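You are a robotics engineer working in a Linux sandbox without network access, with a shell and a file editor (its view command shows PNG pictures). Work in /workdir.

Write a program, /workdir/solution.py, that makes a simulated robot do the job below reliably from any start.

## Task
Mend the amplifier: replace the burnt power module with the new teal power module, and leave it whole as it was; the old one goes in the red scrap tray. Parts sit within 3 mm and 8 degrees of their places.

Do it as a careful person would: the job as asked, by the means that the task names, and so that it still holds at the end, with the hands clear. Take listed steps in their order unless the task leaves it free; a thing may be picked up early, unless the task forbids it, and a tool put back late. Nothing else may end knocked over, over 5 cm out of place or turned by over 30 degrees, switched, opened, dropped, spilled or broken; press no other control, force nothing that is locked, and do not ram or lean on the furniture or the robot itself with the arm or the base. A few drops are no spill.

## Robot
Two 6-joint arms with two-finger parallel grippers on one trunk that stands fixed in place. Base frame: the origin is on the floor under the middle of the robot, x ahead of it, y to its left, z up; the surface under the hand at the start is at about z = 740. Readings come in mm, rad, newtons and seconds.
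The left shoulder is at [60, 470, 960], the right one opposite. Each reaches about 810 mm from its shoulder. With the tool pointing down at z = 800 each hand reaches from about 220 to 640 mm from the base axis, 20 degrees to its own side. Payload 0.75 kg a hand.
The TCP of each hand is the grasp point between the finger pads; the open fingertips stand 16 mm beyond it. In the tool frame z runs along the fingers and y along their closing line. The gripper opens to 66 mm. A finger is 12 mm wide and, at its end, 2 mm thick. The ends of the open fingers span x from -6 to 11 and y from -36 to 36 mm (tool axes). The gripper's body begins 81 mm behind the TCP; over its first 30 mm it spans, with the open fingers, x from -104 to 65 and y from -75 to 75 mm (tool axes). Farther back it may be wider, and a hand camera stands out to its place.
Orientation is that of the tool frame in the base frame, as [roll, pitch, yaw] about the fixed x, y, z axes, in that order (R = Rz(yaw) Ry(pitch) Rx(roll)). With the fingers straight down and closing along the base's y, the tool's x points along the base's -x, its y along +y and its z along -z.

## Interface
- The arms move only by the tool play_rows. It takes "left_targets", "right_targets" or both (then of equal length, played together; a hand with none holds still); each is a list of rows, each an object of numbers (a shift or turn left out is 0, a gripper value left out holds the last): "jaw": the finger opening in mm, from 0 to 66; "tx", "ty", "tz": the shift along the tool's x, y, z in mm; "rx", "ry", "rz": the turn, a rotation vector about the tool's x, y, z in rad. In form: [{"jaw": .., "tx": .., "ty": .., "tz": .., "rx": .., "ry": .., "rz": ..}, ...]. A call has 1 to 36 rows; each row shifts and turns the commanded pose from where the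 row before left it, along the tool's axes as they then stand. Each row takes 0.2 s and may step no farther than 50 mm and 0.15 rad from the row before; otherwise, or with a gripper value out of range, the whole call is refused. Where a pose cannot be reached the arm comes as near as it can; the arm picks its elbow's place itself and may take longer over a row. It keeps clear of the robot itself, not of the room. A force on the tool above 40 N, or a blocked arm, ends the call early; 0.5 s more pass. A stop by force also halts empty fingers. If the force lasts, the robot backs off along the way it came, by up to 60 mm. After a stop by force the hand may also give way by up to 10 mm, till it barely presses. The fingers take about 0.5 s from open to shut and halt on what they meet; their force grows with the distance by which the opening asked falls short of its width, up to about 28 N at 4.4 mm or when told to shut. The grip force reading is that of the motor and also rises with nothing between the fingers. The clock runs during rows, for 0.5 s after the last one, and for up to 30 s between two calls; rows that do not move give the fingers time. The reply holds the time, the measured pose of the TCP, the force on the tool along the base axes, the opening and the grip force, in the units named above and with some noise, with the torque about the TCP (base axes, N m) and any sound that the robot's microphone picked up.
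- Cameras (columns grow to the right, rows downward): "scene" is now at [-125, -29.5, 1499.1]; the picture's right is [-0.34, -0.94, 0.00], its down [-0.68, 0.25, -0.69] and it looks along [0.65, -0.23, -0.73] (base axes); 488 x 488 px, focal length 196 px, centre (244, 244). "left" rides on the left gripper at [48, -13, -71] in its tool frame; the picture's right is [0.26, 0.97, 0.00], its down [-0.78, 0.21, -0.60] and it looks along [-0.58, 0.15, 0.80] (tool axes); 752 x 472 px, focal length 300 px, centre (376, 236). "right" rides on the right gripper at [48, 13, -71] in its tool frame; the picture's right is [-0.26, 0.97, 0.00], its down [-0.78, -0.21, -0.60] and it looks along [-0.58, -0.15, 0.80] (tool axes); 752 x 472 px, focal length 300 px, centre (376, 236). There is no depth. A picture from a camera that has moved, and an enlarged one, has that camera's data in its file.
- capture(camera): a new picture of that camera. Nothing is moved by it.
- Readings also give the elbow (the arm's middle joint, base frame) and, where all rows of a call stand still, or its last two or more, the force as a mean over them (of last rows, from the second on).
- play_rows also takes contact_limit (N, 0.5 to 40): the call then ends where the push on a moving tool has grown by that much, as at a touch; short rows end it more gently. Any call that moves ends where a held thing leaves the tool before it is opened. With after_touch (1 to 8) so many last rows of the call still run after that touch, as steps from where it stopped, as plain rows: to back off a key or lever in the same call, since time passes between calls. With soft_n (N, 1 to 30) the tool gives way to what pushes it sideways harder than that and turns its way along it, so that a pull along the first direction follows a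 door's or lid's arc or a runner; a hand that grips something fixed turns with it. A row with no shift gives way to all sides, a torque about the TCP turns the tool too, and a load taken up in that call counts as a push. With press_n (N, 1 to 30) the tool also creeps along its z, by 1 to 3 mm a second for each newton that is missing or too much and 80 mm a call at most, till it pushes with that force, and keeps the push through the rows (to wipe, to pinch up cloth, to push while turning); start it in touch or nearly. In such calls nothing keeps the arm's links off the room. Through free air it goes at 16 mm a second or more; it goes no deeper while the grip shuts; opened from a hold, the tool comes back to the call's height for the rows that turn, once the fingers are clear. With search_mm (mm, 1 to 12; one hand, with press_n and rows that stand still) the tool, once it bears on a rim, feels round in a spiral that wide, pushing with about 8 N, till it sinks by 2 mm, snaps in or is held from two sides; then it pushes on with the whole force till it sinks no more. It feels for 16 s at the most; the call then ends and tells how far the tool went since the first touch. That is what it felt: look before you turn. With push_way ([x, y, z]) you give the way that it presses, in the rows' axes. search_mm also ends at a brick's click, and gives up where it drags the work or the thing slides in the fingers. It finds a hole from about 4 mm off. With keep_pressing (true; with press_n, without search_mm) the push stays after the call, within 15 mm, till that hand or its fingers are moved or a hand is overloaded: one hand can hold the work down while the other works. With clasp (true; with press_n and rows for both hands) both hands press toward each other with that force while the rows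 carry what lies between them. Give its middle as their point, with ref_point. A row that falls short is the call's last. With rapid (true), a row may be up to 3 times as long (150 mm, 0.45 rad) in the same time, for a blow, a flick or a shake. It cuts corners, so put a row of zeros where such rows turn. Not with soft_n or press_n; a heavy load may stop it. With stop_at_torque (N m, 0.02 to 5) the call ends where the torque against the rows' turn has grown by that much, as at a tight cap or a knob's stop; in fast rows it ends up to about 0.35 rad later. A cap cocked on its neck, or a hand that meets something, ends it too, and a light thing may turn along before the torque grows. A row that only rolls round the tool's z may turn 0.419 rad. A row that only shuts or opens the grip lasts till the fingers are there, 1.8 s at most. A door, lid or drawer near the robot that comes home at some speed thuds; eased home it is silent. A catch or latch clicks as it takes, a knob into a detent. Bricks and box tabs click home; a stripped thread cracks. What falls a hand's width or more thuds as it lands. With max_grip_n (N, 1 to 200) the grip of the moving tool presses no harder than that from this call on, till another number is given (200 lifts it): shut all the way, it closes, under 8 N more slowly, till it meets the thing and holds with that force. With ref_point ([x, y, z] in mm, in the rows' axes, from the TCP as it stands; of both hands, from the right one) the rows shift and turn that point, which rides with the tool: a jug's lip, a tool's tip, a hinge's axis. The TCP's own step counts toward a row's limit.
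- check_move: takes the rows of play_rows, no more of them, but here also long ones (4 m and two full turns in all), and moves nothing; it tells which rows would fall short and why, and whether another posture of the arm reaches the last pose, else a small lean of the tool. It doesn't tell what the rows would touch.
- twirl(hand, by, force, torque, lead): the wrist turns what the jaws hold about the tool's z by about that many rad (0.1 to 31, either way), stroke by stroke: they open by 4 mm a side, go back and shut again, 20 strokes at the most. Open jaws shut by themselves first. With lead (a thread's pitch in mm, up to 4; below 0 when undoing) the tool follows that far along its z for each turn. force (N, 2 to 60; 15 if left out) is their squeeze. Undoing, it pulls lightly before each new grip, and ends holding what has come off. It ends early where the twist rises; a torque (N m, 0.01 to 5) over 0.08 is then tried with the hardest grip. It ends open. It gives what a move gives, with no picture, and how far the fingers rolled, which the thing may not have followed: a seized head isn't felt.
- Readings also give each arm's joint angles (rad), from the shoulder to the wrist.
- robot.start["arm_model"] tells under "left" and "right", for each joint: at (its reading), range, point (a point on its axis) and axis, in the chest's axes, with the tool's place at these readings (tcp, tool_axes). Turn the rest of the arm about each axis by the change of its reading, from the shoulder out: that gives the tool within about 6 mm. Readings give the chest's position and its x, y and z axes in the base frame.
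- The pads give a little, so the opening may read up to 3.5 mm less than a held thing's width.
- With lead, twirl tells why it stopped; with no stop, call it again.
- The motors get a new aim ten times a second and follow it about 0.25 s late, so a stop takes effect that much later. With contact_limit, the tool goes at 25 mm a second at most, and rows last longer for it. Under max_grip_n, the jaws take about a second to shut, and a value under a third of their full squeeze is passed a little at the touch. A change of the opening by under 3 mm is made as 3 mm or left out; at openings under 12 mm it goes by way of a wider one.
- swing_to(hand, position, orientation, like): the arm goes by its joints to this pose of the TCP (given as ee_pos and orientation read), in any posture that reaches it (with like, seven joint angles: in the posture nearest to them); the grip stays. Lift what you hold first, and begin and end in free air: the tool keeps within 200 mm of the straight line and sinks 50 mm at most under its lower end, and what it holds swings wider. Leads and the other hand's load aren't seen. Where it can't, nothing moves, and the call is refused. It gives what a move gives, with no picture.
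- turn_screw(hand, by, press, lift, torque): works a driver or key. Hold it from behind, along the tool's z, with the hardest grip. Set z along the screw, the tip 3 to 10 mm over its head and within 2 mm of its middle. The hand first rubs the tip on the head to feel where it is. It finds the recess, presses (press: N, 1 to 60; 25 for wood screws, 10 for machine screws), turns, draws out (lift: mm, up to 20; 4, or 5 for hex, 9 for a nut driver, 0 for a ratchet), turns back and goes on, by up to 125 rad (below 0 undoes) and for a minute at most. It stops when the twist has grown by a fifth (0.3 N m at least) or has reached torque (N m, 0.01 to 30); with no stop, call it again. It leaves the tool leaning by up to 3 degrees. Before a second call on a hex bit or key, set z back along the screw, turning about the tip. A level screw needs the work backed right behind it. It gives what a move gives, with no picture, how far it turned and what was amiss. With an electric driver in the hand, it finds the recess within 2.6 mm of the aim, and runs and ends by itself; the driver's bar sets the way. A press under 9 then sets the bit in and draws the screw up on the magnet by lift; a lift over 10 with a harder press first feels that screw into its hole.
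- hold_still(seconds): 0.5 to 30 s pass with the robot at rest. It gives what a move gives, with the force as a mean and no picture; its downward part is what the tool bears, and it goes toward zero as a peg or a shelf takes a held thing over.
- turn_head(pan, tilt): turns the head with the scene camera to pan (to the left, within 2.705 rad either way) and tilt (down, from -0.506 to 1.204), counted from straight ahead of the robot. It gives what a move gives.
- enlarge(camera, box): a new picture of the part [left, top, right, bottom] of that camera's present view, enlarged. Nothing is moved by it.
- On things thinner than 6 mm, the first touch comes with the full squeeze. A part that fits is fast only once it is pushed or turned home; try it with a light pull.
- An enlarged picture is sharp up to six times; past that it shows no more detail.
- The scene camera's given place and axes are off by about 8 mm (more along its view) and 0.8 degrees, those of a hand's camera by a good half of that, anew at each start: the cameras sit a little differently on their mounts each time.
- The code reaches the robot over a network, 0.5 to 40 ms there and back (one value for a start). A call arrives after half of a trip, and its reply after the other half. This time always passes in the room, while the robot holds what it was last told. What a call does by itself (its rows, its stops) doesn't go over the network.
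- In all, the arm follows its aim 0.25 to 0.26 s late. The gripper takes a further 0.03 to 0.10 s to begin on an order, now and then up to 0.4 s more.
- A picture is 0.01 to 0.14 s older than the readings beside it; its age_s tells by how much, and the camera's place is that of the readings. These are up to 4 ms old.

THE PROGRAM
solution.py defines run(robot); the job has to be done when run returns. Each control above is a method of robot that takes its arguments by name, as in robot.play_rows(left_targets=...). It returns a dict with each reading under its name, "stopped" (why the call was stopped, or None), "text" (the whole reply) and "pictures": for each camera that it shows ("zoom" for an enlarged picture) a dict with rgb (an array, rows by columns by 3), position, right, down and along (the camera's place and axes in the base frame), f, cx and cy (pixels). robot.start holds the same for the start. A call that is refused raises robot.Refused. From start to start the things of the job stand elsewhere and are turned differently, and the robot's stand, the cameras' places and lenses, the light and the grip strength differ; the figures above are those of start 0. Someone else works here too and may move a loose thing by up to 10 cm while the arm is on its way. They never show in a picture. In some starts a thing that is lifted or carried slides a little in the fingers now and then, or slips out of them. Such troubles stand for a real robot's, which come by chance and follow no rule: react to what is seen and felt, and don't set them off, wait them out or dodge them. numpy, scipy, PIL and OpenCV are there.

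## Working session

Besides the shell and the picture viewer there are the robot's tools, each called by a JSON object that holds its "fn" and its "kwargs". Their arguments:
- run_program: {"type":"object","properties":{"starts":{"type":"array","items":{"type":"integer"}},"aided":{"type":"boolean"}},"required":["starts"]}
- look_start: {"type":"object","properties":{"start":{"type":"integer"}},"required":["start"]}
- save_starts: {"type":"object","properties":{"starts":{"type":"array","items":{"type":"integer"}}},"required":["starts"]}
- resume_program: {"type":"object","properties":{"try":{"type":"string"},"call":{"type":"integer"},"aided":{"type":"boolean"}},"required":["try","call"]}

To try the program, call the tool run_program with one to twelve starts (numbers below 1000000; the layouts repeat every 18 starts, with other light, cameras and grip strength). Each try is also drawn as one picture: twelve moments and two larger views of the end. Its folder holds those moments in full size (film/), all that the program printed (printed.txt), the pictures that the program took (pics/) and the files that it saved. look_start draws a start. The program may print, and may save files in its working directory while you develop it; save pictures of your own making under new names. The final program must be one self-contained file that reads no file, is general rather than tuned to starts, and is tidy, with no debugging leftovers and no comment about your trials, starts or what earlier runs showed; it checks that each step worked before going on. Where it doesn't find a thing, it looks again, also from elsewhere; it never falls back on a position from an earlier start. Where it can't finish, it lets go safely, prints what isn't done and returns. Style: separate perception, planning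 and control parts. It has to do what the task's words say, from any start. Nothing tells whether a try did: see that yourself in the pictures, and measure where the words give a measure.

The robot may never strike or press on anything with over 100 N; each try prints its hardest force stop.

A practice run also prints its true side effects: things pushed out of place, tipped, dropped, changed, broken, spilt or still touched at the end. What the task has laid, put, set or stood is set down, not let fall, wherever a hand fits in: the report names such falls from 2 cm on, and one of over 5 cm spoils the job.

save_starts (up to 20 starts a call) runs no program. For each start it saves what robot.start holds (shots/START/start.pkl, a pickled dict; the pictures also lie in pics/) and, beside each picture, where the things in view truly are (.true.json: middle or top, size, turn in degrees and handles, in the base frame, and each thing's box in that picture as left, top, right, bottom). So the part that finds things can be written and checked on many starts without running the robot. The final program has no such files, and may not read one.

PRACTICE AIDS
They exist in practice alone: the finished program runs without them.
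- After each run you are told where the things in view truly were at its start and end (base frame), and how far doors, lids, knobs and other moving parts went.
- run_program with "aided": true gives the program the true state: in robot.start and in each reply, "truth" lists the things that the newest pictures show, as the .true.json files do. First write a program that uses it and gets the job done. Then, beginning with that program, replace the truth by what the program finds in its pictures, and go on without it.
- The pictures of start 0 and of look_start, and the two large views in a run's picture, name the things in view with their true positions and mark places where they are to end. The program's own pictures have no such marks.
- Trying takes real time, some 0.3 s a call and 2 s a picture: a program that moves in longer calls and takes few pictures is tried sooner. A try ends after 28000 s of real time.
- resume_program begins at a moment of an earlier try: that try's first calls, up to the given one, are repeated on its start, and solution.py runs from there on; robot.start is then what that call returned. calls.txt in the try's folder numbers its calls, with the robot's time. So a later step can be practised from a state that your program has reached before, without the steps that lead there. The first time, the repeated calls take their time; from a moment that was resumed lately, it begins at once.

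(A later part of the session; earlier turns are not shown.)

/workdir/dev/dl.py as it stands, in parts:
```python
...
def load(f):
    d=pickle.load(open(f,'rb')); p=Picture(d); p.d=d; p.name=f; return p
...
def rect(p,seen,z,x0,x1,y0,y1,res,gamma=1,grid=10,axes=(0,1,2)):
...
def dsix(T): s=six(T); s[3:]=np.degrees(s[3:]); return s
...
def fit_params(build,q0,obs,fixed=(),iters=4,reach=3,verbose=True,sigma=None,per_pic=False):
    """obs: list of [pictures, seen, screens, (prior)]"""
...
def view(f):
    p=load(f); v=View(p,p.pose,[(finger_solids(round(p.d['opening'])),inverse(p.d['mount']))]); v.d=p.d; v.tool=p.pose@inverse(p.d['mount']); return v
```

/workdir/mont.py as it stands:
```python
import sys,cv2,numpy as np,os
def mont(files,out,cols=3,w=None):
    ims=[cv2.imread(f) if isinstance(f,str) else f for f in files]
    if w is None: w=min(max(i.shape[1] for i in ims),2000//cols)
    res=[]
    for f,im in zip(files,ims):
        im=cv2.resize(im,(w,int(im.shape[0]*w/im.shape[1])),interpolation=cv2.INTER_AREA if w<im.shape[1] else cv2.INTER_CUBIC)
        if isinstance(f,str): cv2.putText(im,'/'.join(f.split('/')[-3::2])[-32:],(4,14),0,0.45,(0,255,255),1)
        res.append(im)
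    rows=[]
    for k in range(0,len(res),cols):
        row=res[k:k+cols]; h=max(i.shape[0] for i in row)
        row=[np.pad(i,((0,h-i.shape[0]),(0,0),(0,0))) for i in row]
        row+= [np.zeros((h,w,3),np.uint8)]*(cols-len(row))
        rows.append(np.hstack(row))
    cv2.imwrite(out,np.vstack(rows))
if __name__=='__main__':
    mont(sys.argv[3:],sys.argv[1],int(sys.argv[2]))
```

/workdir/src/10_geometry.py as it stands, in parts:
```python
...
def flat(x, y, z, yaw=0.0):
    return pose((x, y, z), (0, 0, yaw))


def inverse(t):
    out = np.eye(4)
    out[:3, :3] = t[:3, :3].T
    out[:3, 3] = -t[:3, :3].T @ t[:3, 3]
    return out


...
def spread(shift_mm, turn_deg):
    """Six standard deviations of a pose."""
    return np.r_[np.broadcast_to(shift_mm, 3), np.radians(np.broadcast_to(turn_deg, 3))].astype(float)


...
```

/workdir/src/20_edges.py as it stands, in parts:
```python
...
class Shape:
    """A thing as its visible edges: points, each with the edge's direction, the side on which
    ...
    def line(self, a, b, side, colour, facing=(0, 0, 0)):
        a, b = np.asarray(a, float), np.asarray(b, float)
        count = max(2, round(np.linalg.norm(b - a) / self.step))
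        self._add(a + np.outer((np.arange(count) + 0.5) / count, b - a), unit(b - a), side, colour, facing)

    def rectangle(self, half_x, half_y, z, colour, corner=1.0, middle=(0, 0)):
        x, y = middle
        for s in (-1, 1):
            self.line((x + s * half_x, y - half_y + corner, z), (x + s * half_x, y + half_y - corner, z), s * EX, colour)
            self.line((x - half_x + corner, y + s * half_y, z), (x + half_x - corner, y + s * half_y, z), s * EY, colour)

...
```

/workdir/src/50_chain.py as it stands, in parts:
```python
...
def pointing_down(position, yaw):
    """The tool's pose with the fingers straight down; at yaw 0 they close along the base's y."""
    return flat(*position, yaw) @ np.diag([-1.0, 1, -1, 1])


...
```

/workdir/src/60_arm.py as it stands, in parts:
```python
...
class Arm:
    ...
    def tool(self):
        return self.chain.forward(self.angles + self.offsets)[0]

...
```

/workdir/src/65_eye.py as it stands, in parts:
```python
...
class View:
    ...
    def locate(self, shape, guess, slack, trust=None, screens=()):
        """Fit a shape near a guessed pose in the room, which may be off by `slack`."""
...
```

```bash
cd /workdir && cat dev/dl.py dev/rec.py dev/e5.py dev/e6.py dev/e7.py
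```

```text
import glob,pickle,sys,os
sys.path.insert(0,'/workdir')
from mont import mont
for _f in sorted(glob.glob('/workdir/src/*.py')): exec(compile(open(_f).read(),_f,'exec'))
np.set_printoptions(precision=2,suppress=True,linewidth=200)
def load(f):
    d=pickle.load(open(f,'rb')); p=Picture(d); p.d=d; p.name=f; return p
def draw(p,items,k=1,gamma=1):
    im=(255*(p.rgb[:,:,::-1]/255.)**gamma).astype('u1'); im=cv2.resize(im,None,fx=k,fy=k,interpolation=cv2.INTER_CUBIC)
    for n,it in enumerate(items):
        shape,seen=it[:2]; rows=shape.visible(seen,it[2] if len(it)>2 else ())
        for u in p.project(carry(seen,rows[:,0])):
            if abs(u).max()<1e4: cv2.circle(im,(int((u[0]*k-.5)*16),int((u[1]*k-.5)*16)),12,[(0,0,255),(255,0,255),(0,255,255),(255,128,0)][n%4],-1,cv2.LINE_AA,4)
    return im
def rect(p,seen,z,x0,x1,y0,y1,res,gamma=1,grid=10,axes=(0,1,2)):
    xs=np.arange(x0,x1,res)+res/2; ys=np.arange(y0,y1,res)+res/2
    X,Y=np.meshgrid(xs,ys,indexing='ij'); P=np.zeros(X.shape+(3,)); P[...,axes[0]]=X; P[...,axes[1]]=Y; P[...,axes[2]]=z
    im=sample(p.plain,p.project(carry(seen,P)))[:,:,::-1]; im=(255*(im/255.)**gamma).astype('u1').copy()
    if grid:
        for x in range(int(np.ceil(x0/grid))*grid,int(x1),grid):
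            v=int((x-x0)/res); cv2.line(im,(0,v),(12,v),(0,0,255),1); cv2.putText(im,str(x),(14,v+4),0,.4,(0,0,255),1)
            for y in range(int(np.ceil(y0/grid))*grid,int(y1),grid): cv2.circle(im,(int((y-y0)/res),v),1,(0,0,255),-1)
        for y in range(int(np.ceil(y0/grid))*grid,int(y1),grid):
            u=int((y-y0)/res); cv2.line(im,(u,0),(u,12),(0,0,255),1); cv2.putText(im,str(y),(u-10,24),0,.4,(0,0,255),1)
    return im
def dsix(T): s=six(T); s[3:]=np.degrees(s[3:]); return s
def read_pose(r,h='right'):
    T=np.eye(4); T[:3,:3]=Rotation.from_euler('xyz',r[h+'_orientation']).as_matrix(); T[:3,3]=r[h+'_ee_pos']; return T

CAM0=np.eye(4); CAM0[:3,:3]=Rotation.from_matrix(np.array([[-0.256,0.967,0],[-0.776,-0.2055,-0.597],[-0.577,-0.153,0.802]]).T).as_matrix(); CAM0[:3,3]=[48,12.8,-70.9]
def fit_params(build,q0,obs,fixed=(),iters=4,reach=3,verbose=True,sigma=None,per_pic=False):
    """obs: list of [pictures, seen, screens, (prior)]"""
    q=dict(q0); names=[k for k in q if k not in fixed]; sigma=spread(20,5) if sigma is None else sigma
    for it in range(iters):
        cache={}
        def get(p):
            key=id(p) if per_pic else 0
            if key not in cache:
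                a=(p,) if per_pic else ()
                shape=build(*a,**q); cache[key]=shape,np.stack([(build(*a,**{**q,k:q[k]+1e-5}).data[:,0]-shape.data[:,0])/1e-5 for k in names],-1),{r.tobytes():i for i,r in enumerate(shape.data)}
            return cache[key]
        H=np.eye(len(names))*1.; g=np.zeros(len(names)); shares=[]
        for o in obs:
            prior=o[3] if len(o)>3 else o[1]
            fit=refine([(p,get(p)[0]) for p in o[0]],o[1],prior,sigma,o[2],(5,3,3)); o[1]=fit.seen; shares.append(fit.share); seen=o[1]
            Js=[];Ms=[];Ws=[]
            for p in o[0]:
                shape,D,key=get(p)
                rows=shape.visible(seen,o[2]); idx=np.array([key[r.tobytes()] for r in rows])
                pts,px,n=project_edges(p,rows,seen[:3,:3],seen[:3,3]); keep=p.inside(px,8)
                if keep.sum()<5: continue
                off,clear=find_edges(p,px[keep],n[keep],rows[keep,3],reach)
                ray=pts[keep,:2]/pts[keep,2:]; n=n[keep]
                pull=np.column_stack([n,-np.sum(n*ray,1)])*(p.f/pts[keep,2])[:,None]@seen[:3,:3]
                Js.append(np.hstack([pull,np.cross(rows[keep,0],pull),np.einsum('ni,nik->nk',pull,D[idx[keep]])])); Ms.append(off); Ws.append(clear/(1+(off/(reach/3))**2)**2)
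            if not Js: continue
            J=np.vstack(Js); m=np.concatenate(Ms); w=np.concatenate(Ws)
            A=J.T*w@J; b=J.T@(w*m); A[:6,:6]+=np.diag(sigma**-2); b[:6]-=six(inverse(prior)@seen)/sigma**2; Ai=np.linalg.inv(A[:6,:6])
            H+=A[6:,6:]-A[6:,:6]@Ai@A[:6,6:]; g+=b[6:]-A[6:,:6]@Ai@b[:6]
        st=np.linalg.solve(H,g)
        for k,s in zip(names,st): q[k]+=s
    if verbose:
        sd=np.sqrt(np.diag(np.linalg.inv(H)))
        print(' '.join(f'{k}={q[k]:.2f}({s:.2f})' for k,s in zip(names,sd))); print('shares',np.array(shares))
    return q
def calib(d):
    ps=[load(f) for f in sorted(glob.glob(d+'/p*_f.pkl'))[:3]]
    js=[p.d['read']['right_gripper_width'] for p in ps]
    f=search(ps[0],finger_shape(js[0]),inverse(CAM0)@scatter(spread(5,0.3),4000),spread(10,0.5),blur=5)
    f=refine([(p,finger_shape(j)) for p,j in zip(ps,js)],f.seen,inverse(CAM0),spread(4,.3),reaches=(5,3,3,2))
    return f.seen
def scr(p,tool): return [(finger_solids(round(p.d['read']['right_gripper_width'])),tool)]
def plot(series,title='',size=(640,400),dots=True):
    W,H=size; im=np.full((H,W,3),255,np.uint8)
    xs=np.concatenate([np.ravel(s[0]) for s in series]); ys=np.concatenate([np.ravel(s[1]) for s in series])
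    x0,x1,y0,y1=xs.min(),xs.max()+1e-9,ys.min(),ys.max()+1e-9
    f=lambda x,y:(int(45+(x-x0)/(x1-x0)*(W-55)),int(H-22-(y-y0)/(y1-y0)*(H-42)))
    def ticks(a,b):
        s=10**np.floor(np.log10((b-a)/4)); s*=[k for k in(1,2,5,10) if (b-a)/(s*k)<=10][0]; return np.arange(np.ceil(a/s)*s,b,s)
    for t in ticks(x0,x1): cv2.line(im,f(t,y0),f(t,y1),(220,)*3); cv2.putText(im,f'{t:.4g}',(f(t,y0)[0]-12,H-6),0,.38,(0,0,0))
    for t in ticks(y0,y1): cv2.line(im,f(x0,t),f(x1,t),(220,)*3); cv2.putText(im,f'{t:.4g}',(2,f(x0,t)[1]+4),0,.38,(0,0,0))
    for n,s in enumerate(series):
        c=[(200,0,0),(0,0,220),(0,150,0),(200,0,200),(0,160,200),(0,0,0)][n%6]; P=[f(x,y) for x,y in zip(*s[:2])]
        if len(s)<3: cv2.polylines(im,[np.array(P)],False,c,1,cv2.LINE_AA)
        if dots:
            for p in P: cv2.circle(im,p,2,c,-1)
    cv2.putText(im,title,(50,14),0,.5,(0,0,0)); return im
def view(f):
    p=load(f); v=View(p,p.pose,[(finger_solids(round(p.d['opening'])),inverse(p.d['mount']))]); v.d=p.d; v.tool=p.pose@inverse(p.d['mount']); return v
"""Recording wrapper for exploration: keeps every view with the arm's state."""
from dl import *
class Rec:
    def __init__(s,robot,tag=''):
        s.robot=robot; s.out=open('log.txt','w',buffering=1); s.n=0; s.truth={}; s.note(robot.start)
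        s.arm=Arm(robot,'right'); s.eye=Eye(robot,s.arm)
    def note(s,r):
        for t in r.get('truth',[]) or []:
            if 'centre' in t: s.truth[t['name']]=t
    def log(s,*a): print(*a,file=s.out)
    def show(s,tag,T=None):
        a=s.arm; g=dsix(np.eye(4))
        if T is not None: g=gap(T,a.tool); g[3:]=np.degrees(g[3:])
        s.log(tag,'at',a.tool[:3,3].round(1),'miss',g.round(1),'lag',np.degrees(a.aim-a.angles).round(1),'F',a.force,'w',a.opening,a.sounds); a.sounds=[]
    def look(s,tag,points=None):
        v=s.eye.look(points); s.n+=1; p=v.picture
        name=f'v{s.n:03d}_{tag}'
        pickle.dump(dict(rgb=p.rgb,f=p.f,cx=p.centre[0],cy=p.centre[1],position=v.place[:3,3],right=v.place[:3,0],down=v.place[:3,1],along=v.place[:3,2],mount=s.eye.mount,opening=s.arm.opening,angles=s.arm.angles,offsets=s.arm.offsets),open(name+'.pkl','wb'))
        cv2.imwrite(name+'.png',p.rgb[:,:,::-1]); return v
    def save(s,**kw):
        a=s.arm; pickle.dump(dict(arm={k:v for k,v in a.__dict__.items() if k!='robot'},eye={k:v for k,v in s.eye.__dict__.items() if k not in('robot','arm')},**kw),open('state.pkl','wb'))
def restore(robot,f):
    d=pickle.load(open(f,'rb')); s=Rec.__new__(Rec); s.robot=robot; s.out=open('log.txt','w',buffering=1); s.n=100; s.truth={}
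    s.arm=Arm.__new__(Arm); s.arm.__dict__.update(d['arm']); s.arm.robot=robot
    s.eye=Eye.__new__(Eye); s.eye.__dict__.update(d['eye']); s.eye.robot=robot; s.eye.arm=s.arm
    return s,d
def G(obj,x=0,y=0,z=0,yaw=90): return obj@pointing_down((x,y,z),np.radians(yaw))
def level(T): return flat(*T[:3,3],yaw_of(T))
def box(T,lo,hi): return carry(T,corners(lo,hi))
def pull(x):
    a=x.arm; T=a.tool
    for F in np.arange(1,30,2.):
        a.lean(T,F); x.show(f'pull {F}',T)
        if a.tool[2,3]>T[2,3]+6: break
def put(x,T):
    a=x.arm; a.glide(shifted(T,[0,0,5]),pace=6); x.show('near',T)
    for F in (2,5): a.lean(T,-F); x.show(f'set {F}',T)
    a.relax()
import sys; sys.path.insert(0,'/workdir/dev')
from rec import *
def pull(x,T):
    a=x.arm; T=a.tool
    for F in np.arange(1,30,2.):
        a.lean(T,F); x.show(f'pull {F}',T)
        if a.tool[2,3]>T[2,3]+5: break
def put(x,T):
    a=x.arm; a.glide(shifted(T,[0,0,5]),pace=6); x.show('near',T)
    for F in (2,5,8): a.lean(T,-F); x.show(f'set {F}',T)
    a.relax(); x.show('relax',T)
def run(robot):
    x=Rec(robot); a=x.arm
    L=Arm(robot,'left'); L.glide(pointing_down([280,300,1000],0))
    a.anchor()
    a.glide(pointing_down([330,-430,900],0)); x.log('mount',x.eye.measure_mount(),x.eye.mount[:3,3])
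    lid=flat(*x.truth['amplifier lid']['centre'][:2],803); S=[]
    for n,(dx,dy,dz,yaw) in enumerate(((-100,-20,110,0),(-60,-90,100,45),(0,-140,100,90),(0,-50,70,90))):
        a.glide(G(lid,dx,dy,dz,yaw)); v=x.look('lid'); f=v.locate(lid_shape(),lid,spread(8,2.5) if n==0 else spread(4,1),spread(30,8))
        S.append((a.angles,x.eye.mount@f.seen)); a.offsets,lid,res=measure_offsets(a.chain,S,803)
        x.log('lid',f.share,f.count,dsix(lid),np.degrees(a.offsets),res[:-6].round(1))
    v=x.look('lid'); lid=v.locate(lid_shape(),lid,spread(2,.5),spread(5,2)).pose; x.log(dsix(lid))
    a.jaws(36); T=G(lid,0,2.8,20); a.glide(shifted(T,[0,0,35])); a.settle(shifted(T,[0,0,35]),FAIR); a.glide(T,pace=10); x.log(a.settle(T)); x.show('lid',T)
    v=x.look('lid'); x.log(dsix(v.locate(lid_shape(),lid,spread(2,.5),spread(5,2)).pose))
    a.jaws(0); x.show('grip',T)
    pull(x,T)
    a.glide(shifted(T,[0,0,70]),pace=10); x.show('up',shifted(T,[0,0,70])); x.look('lidheld')
    P=flat(lid[0,3]+10,-520,749); T=G(P,0,2.8,20)
    a.glide(shifted(T,[0,0,120])); a.glide(shifted(T,[0,0,20])); a.settle(shifted(T,[0,0,20]),FAIR)
    put(x,T)
    a.jaws(36); x.show('open',T); a.glide(shifted(T,[0,0,100]),pace=15)
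    case=shifted(lid,[0,0,-3]); a.glide(G(case,0,-80,100),G(case,0,-50,40)); a.jaws(56)
    v=x.look('case'); case=v.locate(case_shape(),case,spread(3,1),spread(8,2)).pose; x.log('case',dsix(case))
    sink=case@flat(0,-28,-28); v=x.look('sink',box(sink,(-25,-43,0),(25,43,20))); f=v.locate(sink_shape(),sink,spread(1,.5),spread(3,1)); x.log('sink',f.share,dsix(inverse(sink)@f.pose))
    T=G(sink,0,2.8,20); a.glide(shifted(T,[0,0,30])); a.settle(shifted(T,[0,0,30]),FAIR); a.glide(T,pace=10); x.log(a.settle(T)); x.show('sink',T); x.look('sinkpre')
    a.jaws(0); x.show('grip',T)
    pull(x,T)
    x.look('sinkheld')
    a.glide(shifted(T,[0,0,70]),pace=10); x.show('up',shifted(T,[0,0,70])); x.look('sinkheld')
    P=flat(lid[0,3]-110,-470,740); T=G(P,0,2.8,20)
    a.glide(shifted(T,[0,0,110])); a.glide(shifted(T,[0,0,20])); a.settle(shifted(T,[0,0,20]),FAIR)
    put(x,T)
    a.jaws(56); a.glide(shifted(T,[0,0,100]),pace=15); x.look('parked')
    for dx,dy,dz,yaw in((0,-100,90,90),(-50,-40,60,20),(0,-50,30,90)):
        a.glide(G(case,dx,dy,dz,yaw)); x.look('case'); x.look('burnt',box(sink,(-25,-43,-20),(25,43,10)))
    burnt=case@flat(0,-28,-28); T=G(burnt,0,2.8,0); a.jaws(50); a.glide(shifted(T,[0,0,40])); a.settle(shifted(T,[0,0,40]),FAIR)
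    x.save(case=case,lid=lid)
import sys; sys.path.insert(0,'/workdir/dev')
from rec import *
def run(robot):
    x,d=restore(robot,'/workdir/runs/013_start4/state.pkl'); a=x.arm; case=d['case']
    burnt=case@flat(0,-28,-28); T=G(burnt,0,2.8,3)
    a.glide(T,pace=10); x.log(a.settle(T)); x.show('pre',T); x.look('burntpre')
    a.jaws(0); x.show('grip',T); pull(x); x.look('burntheld')
    a.glide(shifted(T,[0,0,70]),pace=10); x.look('burntheld')
    tray=flat(475-8,-300+4,744)
    a.glide(G(tray,0,-40,130)); x.look('tray'); a.glide(G(tray,0,0,70)); x.look('tray')
    put(x,G(tray,0,0,23)); a.jaws(45); a.glide(G(tray,0,0,60),G(tray,0,-40,130),pace=15); a.jaws(66); x.look('tray')
    for dx,dy,dz,yaw in((0,-100,90,90),(-50,-40,60,20),(0,-50,30,90)):
        a.glide(G(case,dx,dy,dz,yaw)); x.look('case'); x.look('socket',box(burnt,(-25,-43,-20),(25,43,10)))
    mod=flat(288-6,-157+3,760,np.radians(45))
    a.glide(G(case,0,-50,90))
    for dx,dy,dz,yaw in((0,-40,90,90),(0,-130,60,90),(-20,-20,60,0),(0,-20,50,90)):
        a.glide(G(mod,dx,dy,dz,yaw-45 if yaw==0 else yaw-0)if False else G(flat(*mod[:3,3]),dx,dy,dz,yaw)); x.look('new'); x.look('new',box(mod,(-35,-35,-20),(35,35,0)))
    x.save(case=case)
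import sys; sys.path.insert(0,'/workdir/dev')
from rec import *
def run(robot):
    x,d=restore(robot,'/workdir/runs/013_start4/state.pkl'); a=x.arm; case=d['case']
    burnt=case@flat(0,-28,-28); T=G(burnt,0,2.8,3)
    a.glide(T,pace=10); x.log(a.settle(T)); x.show('pre',T)
    a.jaws(0); x.show('grip',T); x.save(case=case,T=T)
    for k in range(1,13):
        a.lean(shifted(T,[0,0,3*k]),5); a.robot.play_rows(right_targets=[{}]*2); heard=bool(a.sounds); x.show('up',T)
        v=x.look('up'); f=v.locate(case_shape(),case,spread(3,1.5),spread(10,4)); case=f.pose; x.log('   case',round(f.share,2),dsix(case))
        if heard: break
```

View /workdir/start0/pics/000_scene.png

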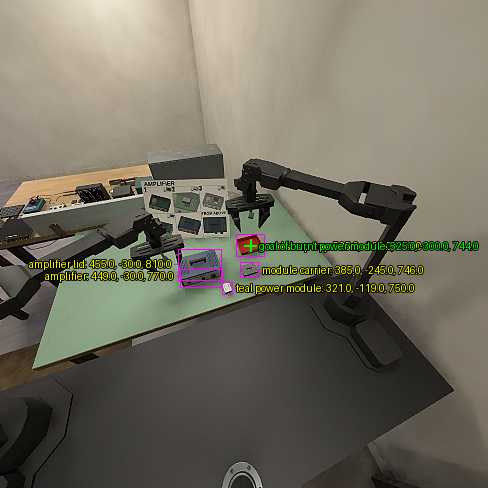

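```bash
cd /workdir && ls runs/014_start4 runs/013_start4 | head -120; cat mont.py; cat shots/4/pics/*scene.true.json | head -80
```

```text
runs/013_start4:
calls.txt
film
film.png
log.txt
pics
printed.txt
solution.py
state.pkl
v001_lid.pkl
v001_lid.png
v002_lid.pkl
v002_lid.png
v003_lid.pkl
v003_lid.png
v004_lid.pkl
v004_lid.png
v005_lid.pkl
v005_lid.png
v006_lid.pkl
v006_lid.png
v007_lidheld.pkl
v007_lidheld.png
v008_case.pkl
v008_case.png
v009_sink.pkl
v009_sink.png
v010_sinkpre.pkl
v010_sinkpre.png
v011_sinkheld.pkl
v011_sinkheld.png
v012_sinkheld.pkl
v012_sinkheld.png
v013_parked.pkl
v013_parked.png
v014_case.pkl
v014_case.png
v015_burnt.pkl
v015_burnt.png
v016_case.pkl
v016_case.png
v017_burnt.pkl
v017_burnt.png
v018_case.pkl
v018_case.png
v019_burnt.pkl
v019_burnt.png

runs/014_start4:
calls.txt
film
film.png
log.txt
pics
printed.txt
solution.py
state.pkl
v101_burntpre.pkl
v101_burntpre.png
v102_burntheld.pkl
v102_burntheld.png
v103_burntheld.pkl
v103_burntheld.png
v104_tray.pkl
v104_tray.png
v105_tray.pkl
v105_tray.png
v106_tray.pkl
v106_tray.png
v107_case.pkl
v107_case.png
v108_socket.pkl
v108_socket.png
v109_case.pkl
v109_case.png
v110_socket.pkl
v110_socket.png
v111_case.pkl
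v111_case.png
v112_socket.pkl
v112_socket.png
v113_new.pkl
v113_new.png
v114_new.pkl
v114_new.png
v115_new.pkl
v115_new.png
v116_new.pkl
v116_new.png
v117_new.pkl
v117_new.png
v118_new.pkl
v118_new.png
v119_new.pkl
v119_new.png
v120_new.pkl
v120_new.png
import sys,cv2,numpy as np,os
def mont(files,out,cols=3,w=None):
    ims=[cv2.imread(f) if isinstance(f,str) else f for f in files]
    if w is None: w=min(max(i.shape[1] for i in ims),2000//cols)
    res=[]
    for f,im in zip(files,ims):
        im=cv2.resize(im,(w,int(im.shape[0]*w/im.shape[1])),interpolation=cv2.INTER_AREA if w<im.shape[1] else cv2.INTER_CUBIC)
        if isinstance(f,str): cv2.putText(im,'/'.join(f.split('/')[-3::2])[-32:],(4,14),0,0.45,(0,255,255),1)
        res.append(im)
    rows=[]
    for k in range(0,len(res),cols):
        row=res[k:k+cols]; h=max(i.shape[0] for i in row)
        row=[np.pad(i,((0,h-i.shape[0]),(0,0),(0,0))) for i in row]
        row+= [np.zeros((h,w,3),np.uint8)]*(cols-len(row))
        rows.append(np.hstack(row))
    cv2.imwrite(out,np.vstack(rows))
if __name__=='__main__':
    mont(sys.argv[3:],sys.argv[1],int(sys.argv[2]))
{"time_s": 0.0, "things": [{"name": "teal power module", "centre": [288.0, -157.0, 750.0], "size": [44.0, 32.0, 20.0], "yaw": 135.0, "tilt": 0, "foot_top_z": [740.0, 760.0], "box": [264, 288, 278, 303]}, {"name": "amplifier lid", "centre": [405.0, -30.0, 810.0], "size": [176.0, 120.0, 32.0], "yaw": -90.0, "tilt": 0, "foot_top_z": [794.0, 827.0], "box": [206, 250, 258, 281]}, {"name": "red scrap tray", "top": [475.0, -300.0, 744.0], "size": [106.0, 86.0], "yaw": -90.0}, {"name": "amplifier", "centre": [399.0, -30.0, 770.0], "size": [176.0, 132.0, 60.0], "yaw": -90.0, "tilt": 0, "foot_top_z": [740.0, 800.0], "box": [208, 275, 258, 290]}, {"name": "module carrier",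 "centre": [335.0, -245.0, 746.0], "size": [70.0, 56.0, 12.0], "yaw": -90.0, "tilt": 0, "foot_top_z": [740.0, 752.0], "box": [281, 274, 303, 290]}, {"name": "red scrap tray", "centre": [475.0, -300.0, 753.0], "size": [120.0, 100.0, 26.0], "yaw": -90.0, "tilt": 0, "foot_top_z": [740.0, 766.0], "box": [279, 238, 314, 263]}, {"name": "leaflet", "centre": [685.0, -87.0, 873.0], "size": [420.0, 193.0, 265.0], "yaw": -94.0, "tilt": 0, "foot_top_z": [740.0, 1005.0], "box": [181, 162, 288, 241]}]}
```

```bash
cd /workdir && python3 mont.py tmp/m.png 3 runs/014_start4/v10[1-6]*.png runs/014_start4/v11[12348]*.png runs/014_start4/v120*.png
```

```text
(no output)
```

View /workdir/tmp/m.png

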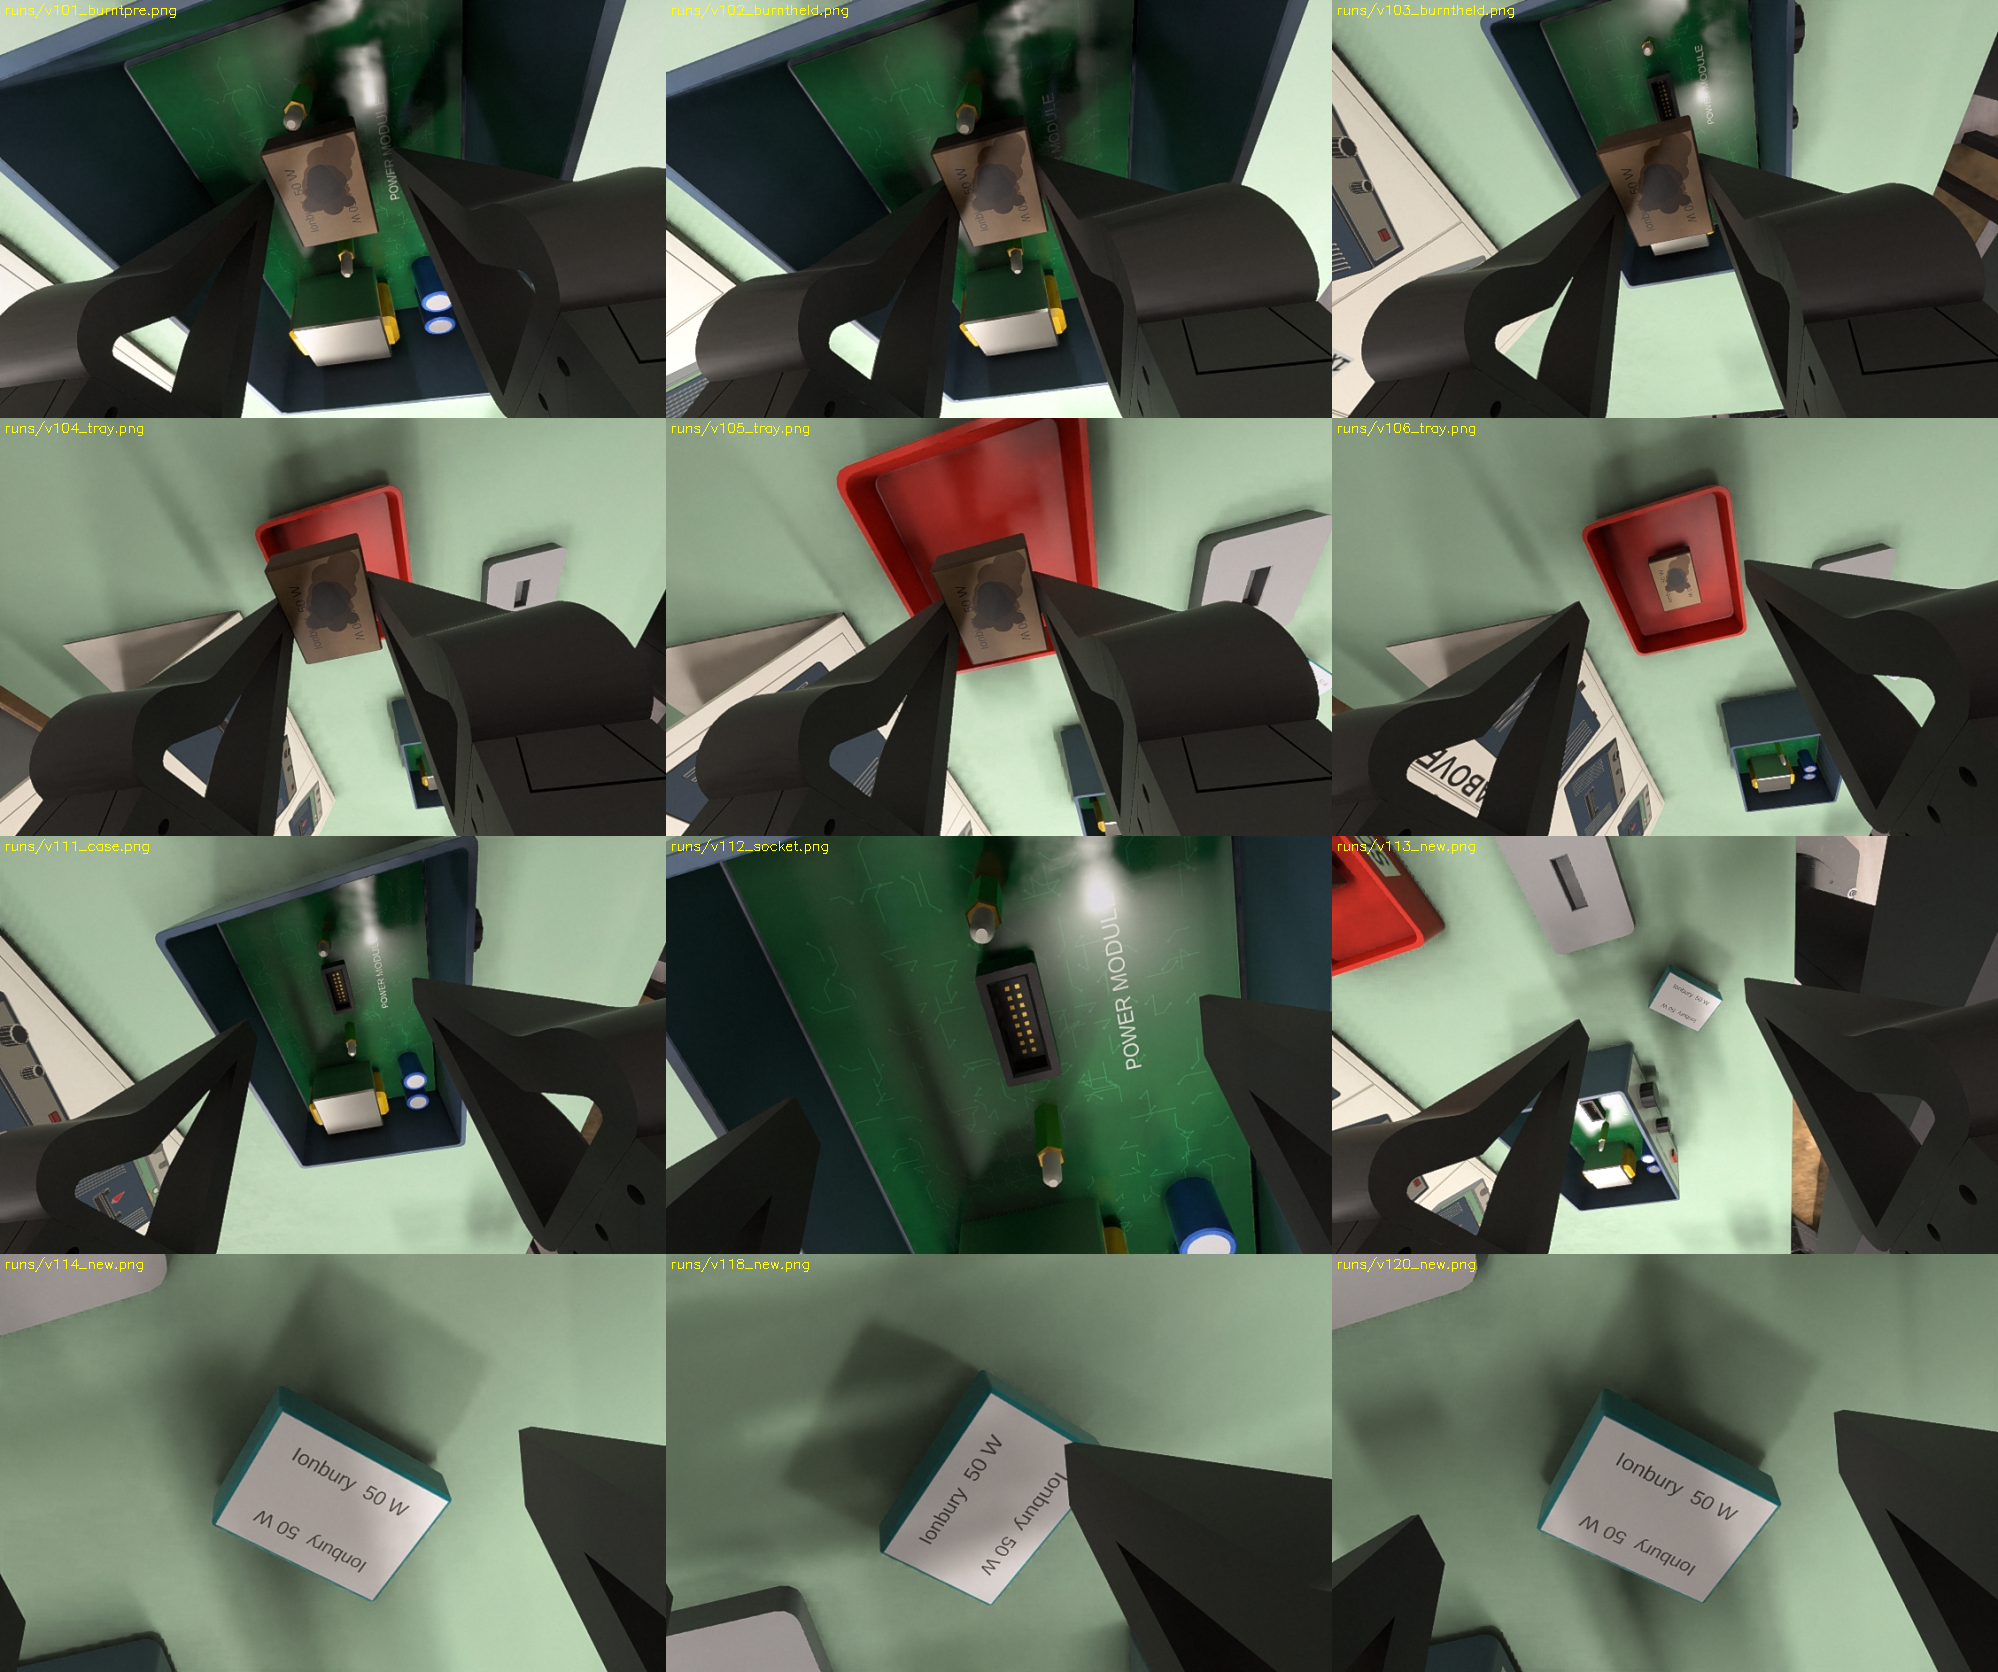

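```bash
cd /workdir && cat > dev/t9.py <<'E'
from dl import *
def mod(lx=15.4,ly=21.4,hx=16,hy=22,h=12):
    s=Shape(1.2)
    s.rectangle(lx,ly,0,-TEAL,1.5)
    return s
ims=[]
for n in (114,116,118,120):
    v=view(f'runs/014_start4/v{n}_new.pkl')
    g=flat(288-6,-157+3,760,np.radians(45))
    f=v.locate(mod(),g,spread(5,(1,1,4)),spread(10,3)); print(n,f.share,f.count,dsix(f.pose))
    ims.append(rect(v.picture,f.seen,0,-22,22,-30,30,0.07,grid=5))
mont(ims,'tmp/m.png',2)
E
PYTHONPATH=$PYTHONPATH:dev python3 dev/t9.py
```

```text
114 1.0 112 [ 281.15 -150.85  758.53   -0.1     0.53   45.65]
116 0.9272622849260058 112 [ 282.15 -148.73  759.04   -0.05    0.11   45.55]
118 1.0 94 [ 283.28 -153.11  758.07   -0.98   -0.03   45.35]
120 1.0 112 [ 281.57 -151.53  758.71   -0.22    0.53   45.59]
```

View /workdir/tmp/m.png

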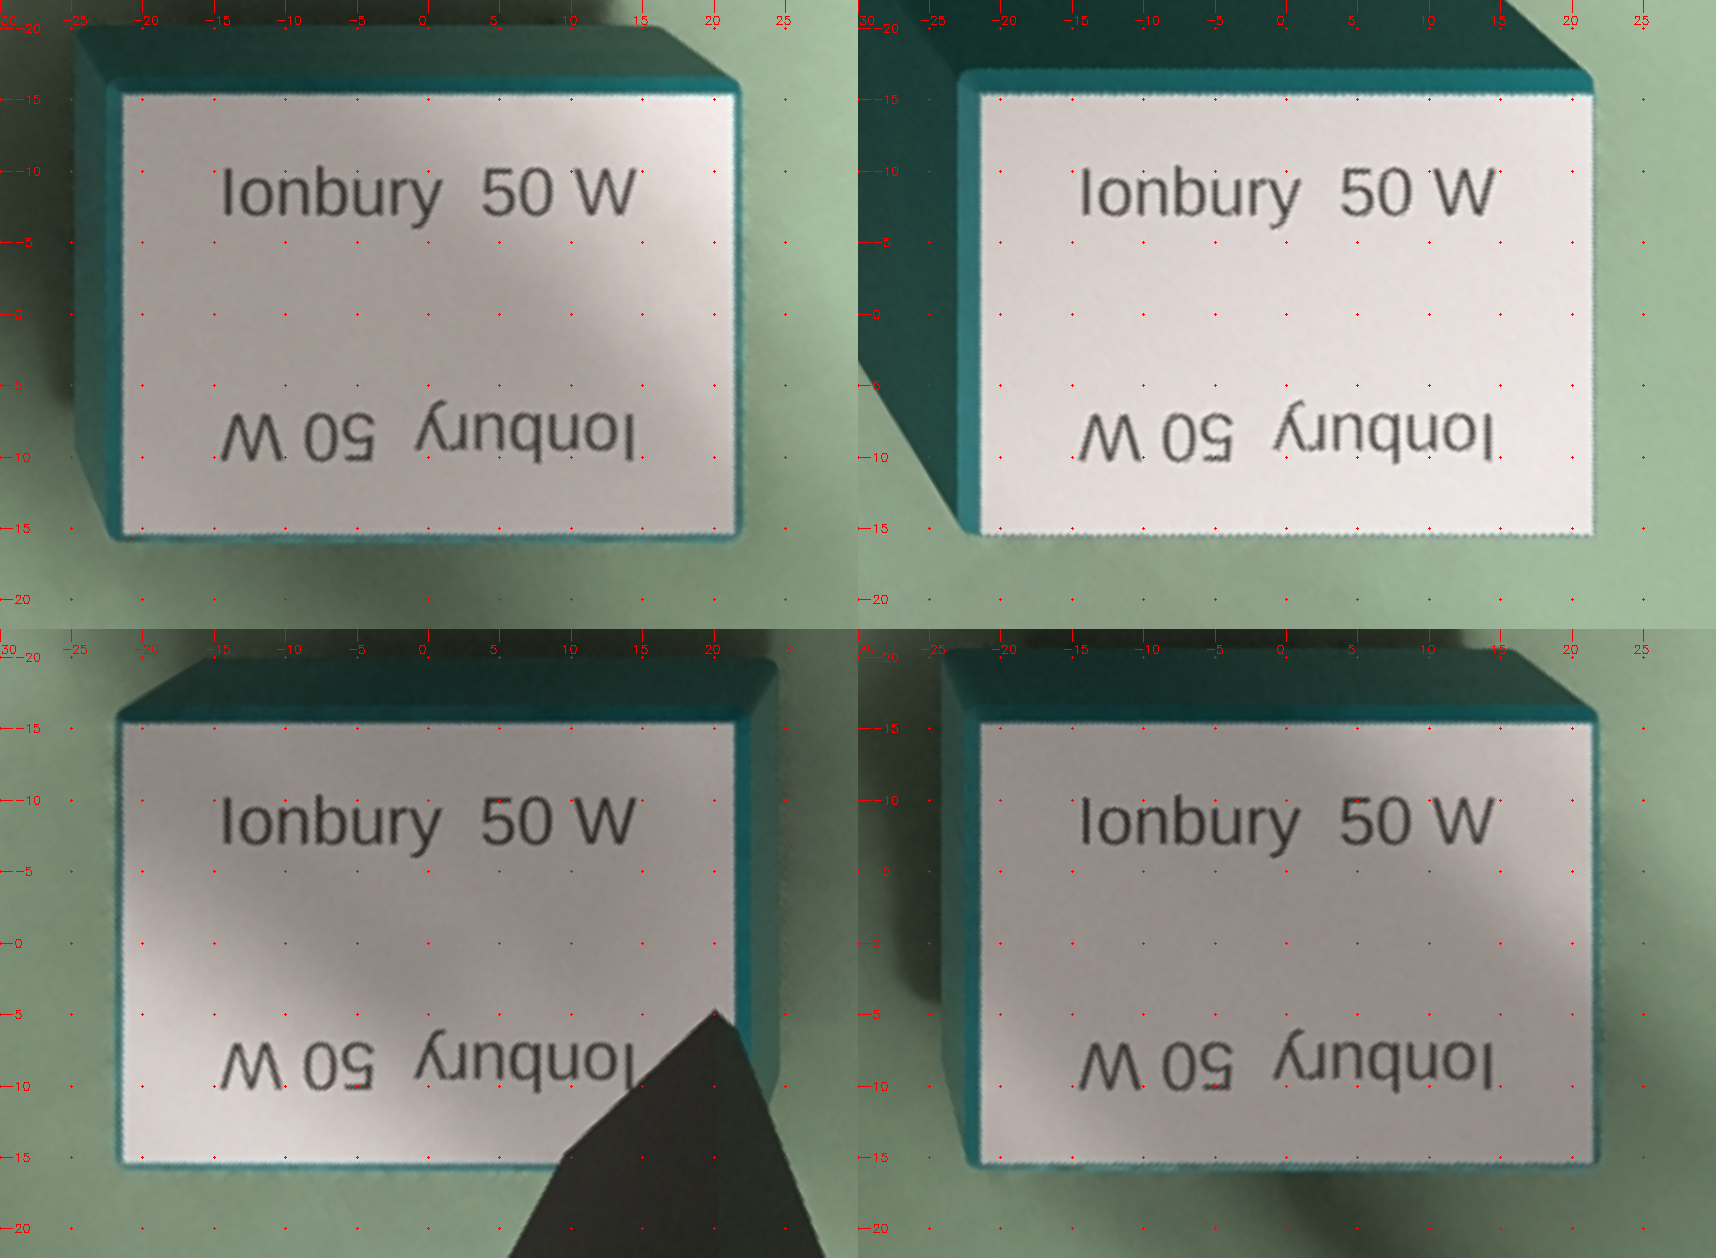

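```bash
cd /workdir && cat > dev/t9.py <<'E'
from dl import *
def mod(lx=15,ly=21,hx=16,hy=22,h=12,colour=-TEAL):
    s=Shape(1.2)
    s.rectangle(lx,ly,0,colour,1.5)
    for e in (-1,1):
        s.line((e*hx,-20,-h),(e*hx,20,-h),-EZ,TEAL,e*EX)
        s.line((-14,e*hy,-h),(14,e*hy,-h),-EZ,TEAL,e*EY)
    return s
obs=[]
for n in (114,116,118,120):
    v=view(f'runs/014_start4/v{n}_new.pkl')
    g=flat(288-6,-157+3,760,np.radians(45))
    f=v.locate(mod(h=11.5),g,spread(5,(1,1,4)),spread(10,3)); print(n,f.share,f.count,dsix(f.pose))
    obs.append([[v.picture],f.seen,v.screens])
fit_params(mod,dict(lx=15,ly=21,hx=16,hy=22,h=11.5),obs,fixed=('ly','hx','hy'))
def lab(colour):
    s=Shape(1.2); s.rectangle(15,21,0,colour,1.5); return s
ims=[]
case=pickle.load(open('runs/013_start4/state.pkl','rb'))['case']
for fn in ('013_start4/v015_burnt','013_start4/v017_burnt','013_start4/v019_burnt','014_start4/v101_burntpre'):
    v=view(f'runs/{fn}.pkl')
    f=v.locate(lab(BRIGHT),case@flat(0,-28,-28),spread(2,(1,1,2)),spread(10,3)); print(n,f.share,f.count,dsix(inverse(case)@f.pose))
    ims.append(rect(v.picture,f.seen,0,-22,22,-30,30,0.1,grid=5,gamma=.7))
for fn in ('102_burntheld','103_burntheld','104_tray','105_tray'):
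    v=view(f'runs/014_start4/v{fn}.pkl')
    f=v.locate(lab(BRIGHT),v.tool@inverse(pointing_down((0,2.8,3),np.pi/2)),spread(2,(6,2,2)),spread(10,5)); print(n,f.share,f.count,dsix(pointing_down((0,2.8,3),np.pi/2)@inverse(v.tool)@f.pose))
    ims.append(rect(v.picture,f.seen,0,-22,22,-30,30,0.1,grid=5,gamma=.7))
mont(ims,'tmp/m.png',4,450)
E
PYTHONPATH=$PYTHONPATH:dev python3 dev/t9.py
```

```text
114 1.0 164 [ 280.84 -153.08  762.71   -0.78    0.16   45.4 ]
116 0.8311922230371614 164 [ 281.35 -156.85  765.15   -1.17    0.78   45.02]
118 1.0 147 [ 281.24 -153.38  761.79   -0.07    0.58   45.67]
120 1.0 164 [ 281.13 -153.34  761.84   -0.85    0.31   45.35]Traceback (most recent call last):
  File "/workdir/dev/t9.py", line 15, in <module>
    fit_params(mod,dict(lx=15,ly=21,hx=16,hy=22,h=11.5),obs,fixed=('ly','hx','hy'))
    ~~~~~~~~~~^^^^^^^^^^^^^^^^^^^^^^^^^^^^^^^^^^^^^^^^^^^^^^^^^^^^^^^^^^^^^^^^^^^^^
  File "/workdir/dev/dl.py", line 45, in fit_params
    fit=refine([(p,get(p)[0]) for p in o[0]],o[1],prior,sigma,o[2],(5,3,3)); o[1]=fit.seen; shares.append(fit.share); seen=o[1]
                   ~~~^^^
  File "/workdir/dev/dl.py", line 40, in get
    shape=build(*a,**q); cache[key]=shape,np.stack([(build(*a,**{**q,k:q[k]+1e-5}).data[:,0]-shape.data[:,0])/1e-5 for k in names],-1),{r.tobytes():i for i,r in enumerate(shape.data)}
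                                                     ~~~~~~~~~~~~~~~~~~~~~~~~~~~~~~~~~~~~~~~^~~~~~~~~~~~~~~~
ValueError: operands could not be broadcast together with shapes (222,3) (220,3) 
```

View /workdir/tmp/m.png

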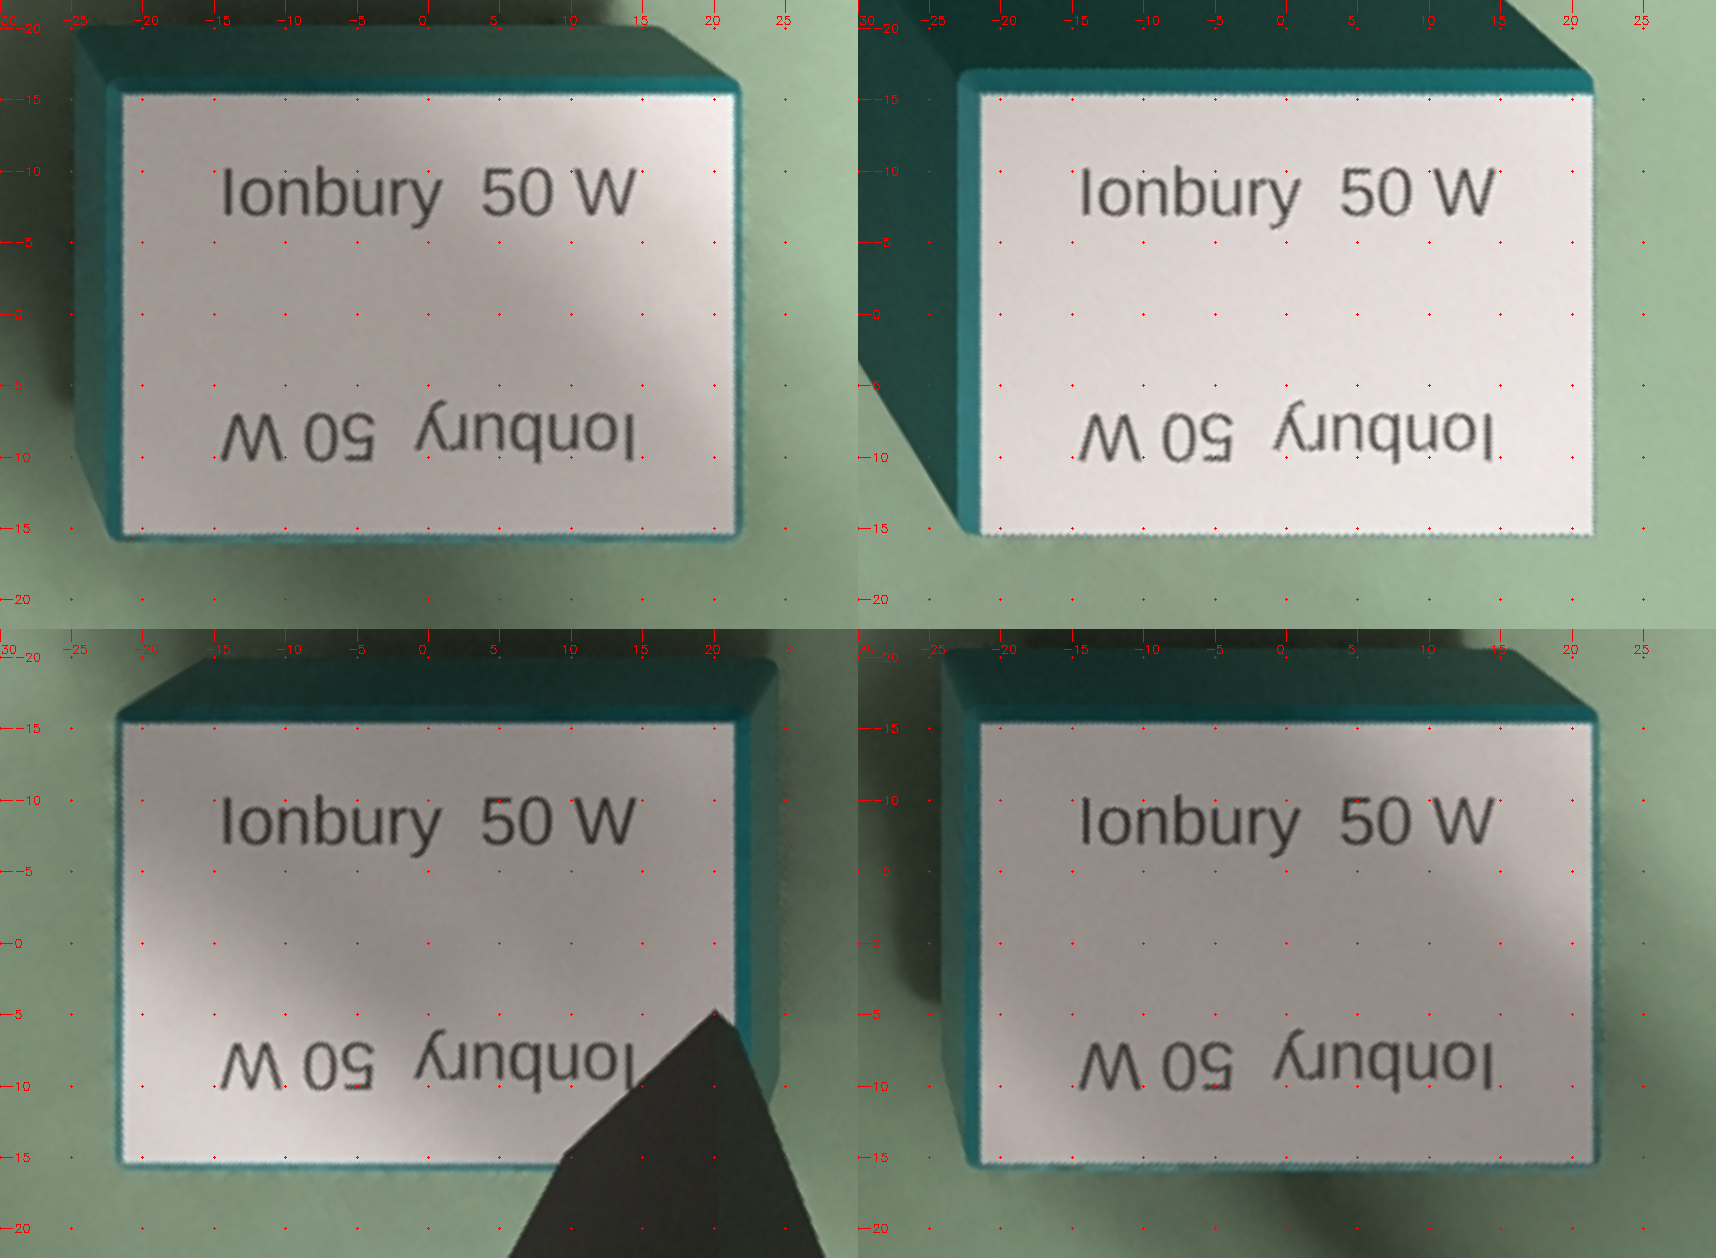

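```bash
cd /workdir && sed -i 's/dict(lx=15,ly=21,hx=16,hy=22,h=11.5)/dict(lx=15.05,ly=21.05,hx=16,hy=22,h=11.5)/' dev/t9.py && PYTHONPATH=$PYTHONPATH:dev python3 dev/t9.py
```

```text
114 1.0 164 [ 280.84 -153.08  762.71   -0.78    0.16   45.4 ]
116 0.8311922230371614 164 [ 281.35 -156.85  765.15   -1.17    0.78   45.02]
118 1.0 147 [ 281.24 -153.38  761.79   -0.07    0.58   45.67]
120 1.0 164 [ 281.13 -153.34  761.84   -0.85    0.31   45.35]
lx=15.03(0.04) h=12.32(0.08)
shares [1.   0.95 1.   1.  ]
120 1.0 108 [  0.26 -27.77 -26.05   2.8    0.48   0.45]
120 1.0 108 [  0.59 -26.8  -27.89  -0.08  -0.03   0.27]
120 1.0 108 [  0.7  -27.94 -26.57   2.88   0.61   0.5 ]
120 1.0 108 [  0.88 -28.31 -26.83   2.14   0.85   0.66]
120 1.0 108 [-0.25 -0.22  1.89  2.36  0.14  0.38]
120 0.855831744248975 108 [-0.44  0.74  3.59  5.05  4.23  1.77]
120 0.850645023118321 108 [-0.21  0.9   0.98 -1.39 -1.69  0.07]
120 1.0 108 [-0.2   1.04  1.27  0.36 -1.4  -0.04]
```

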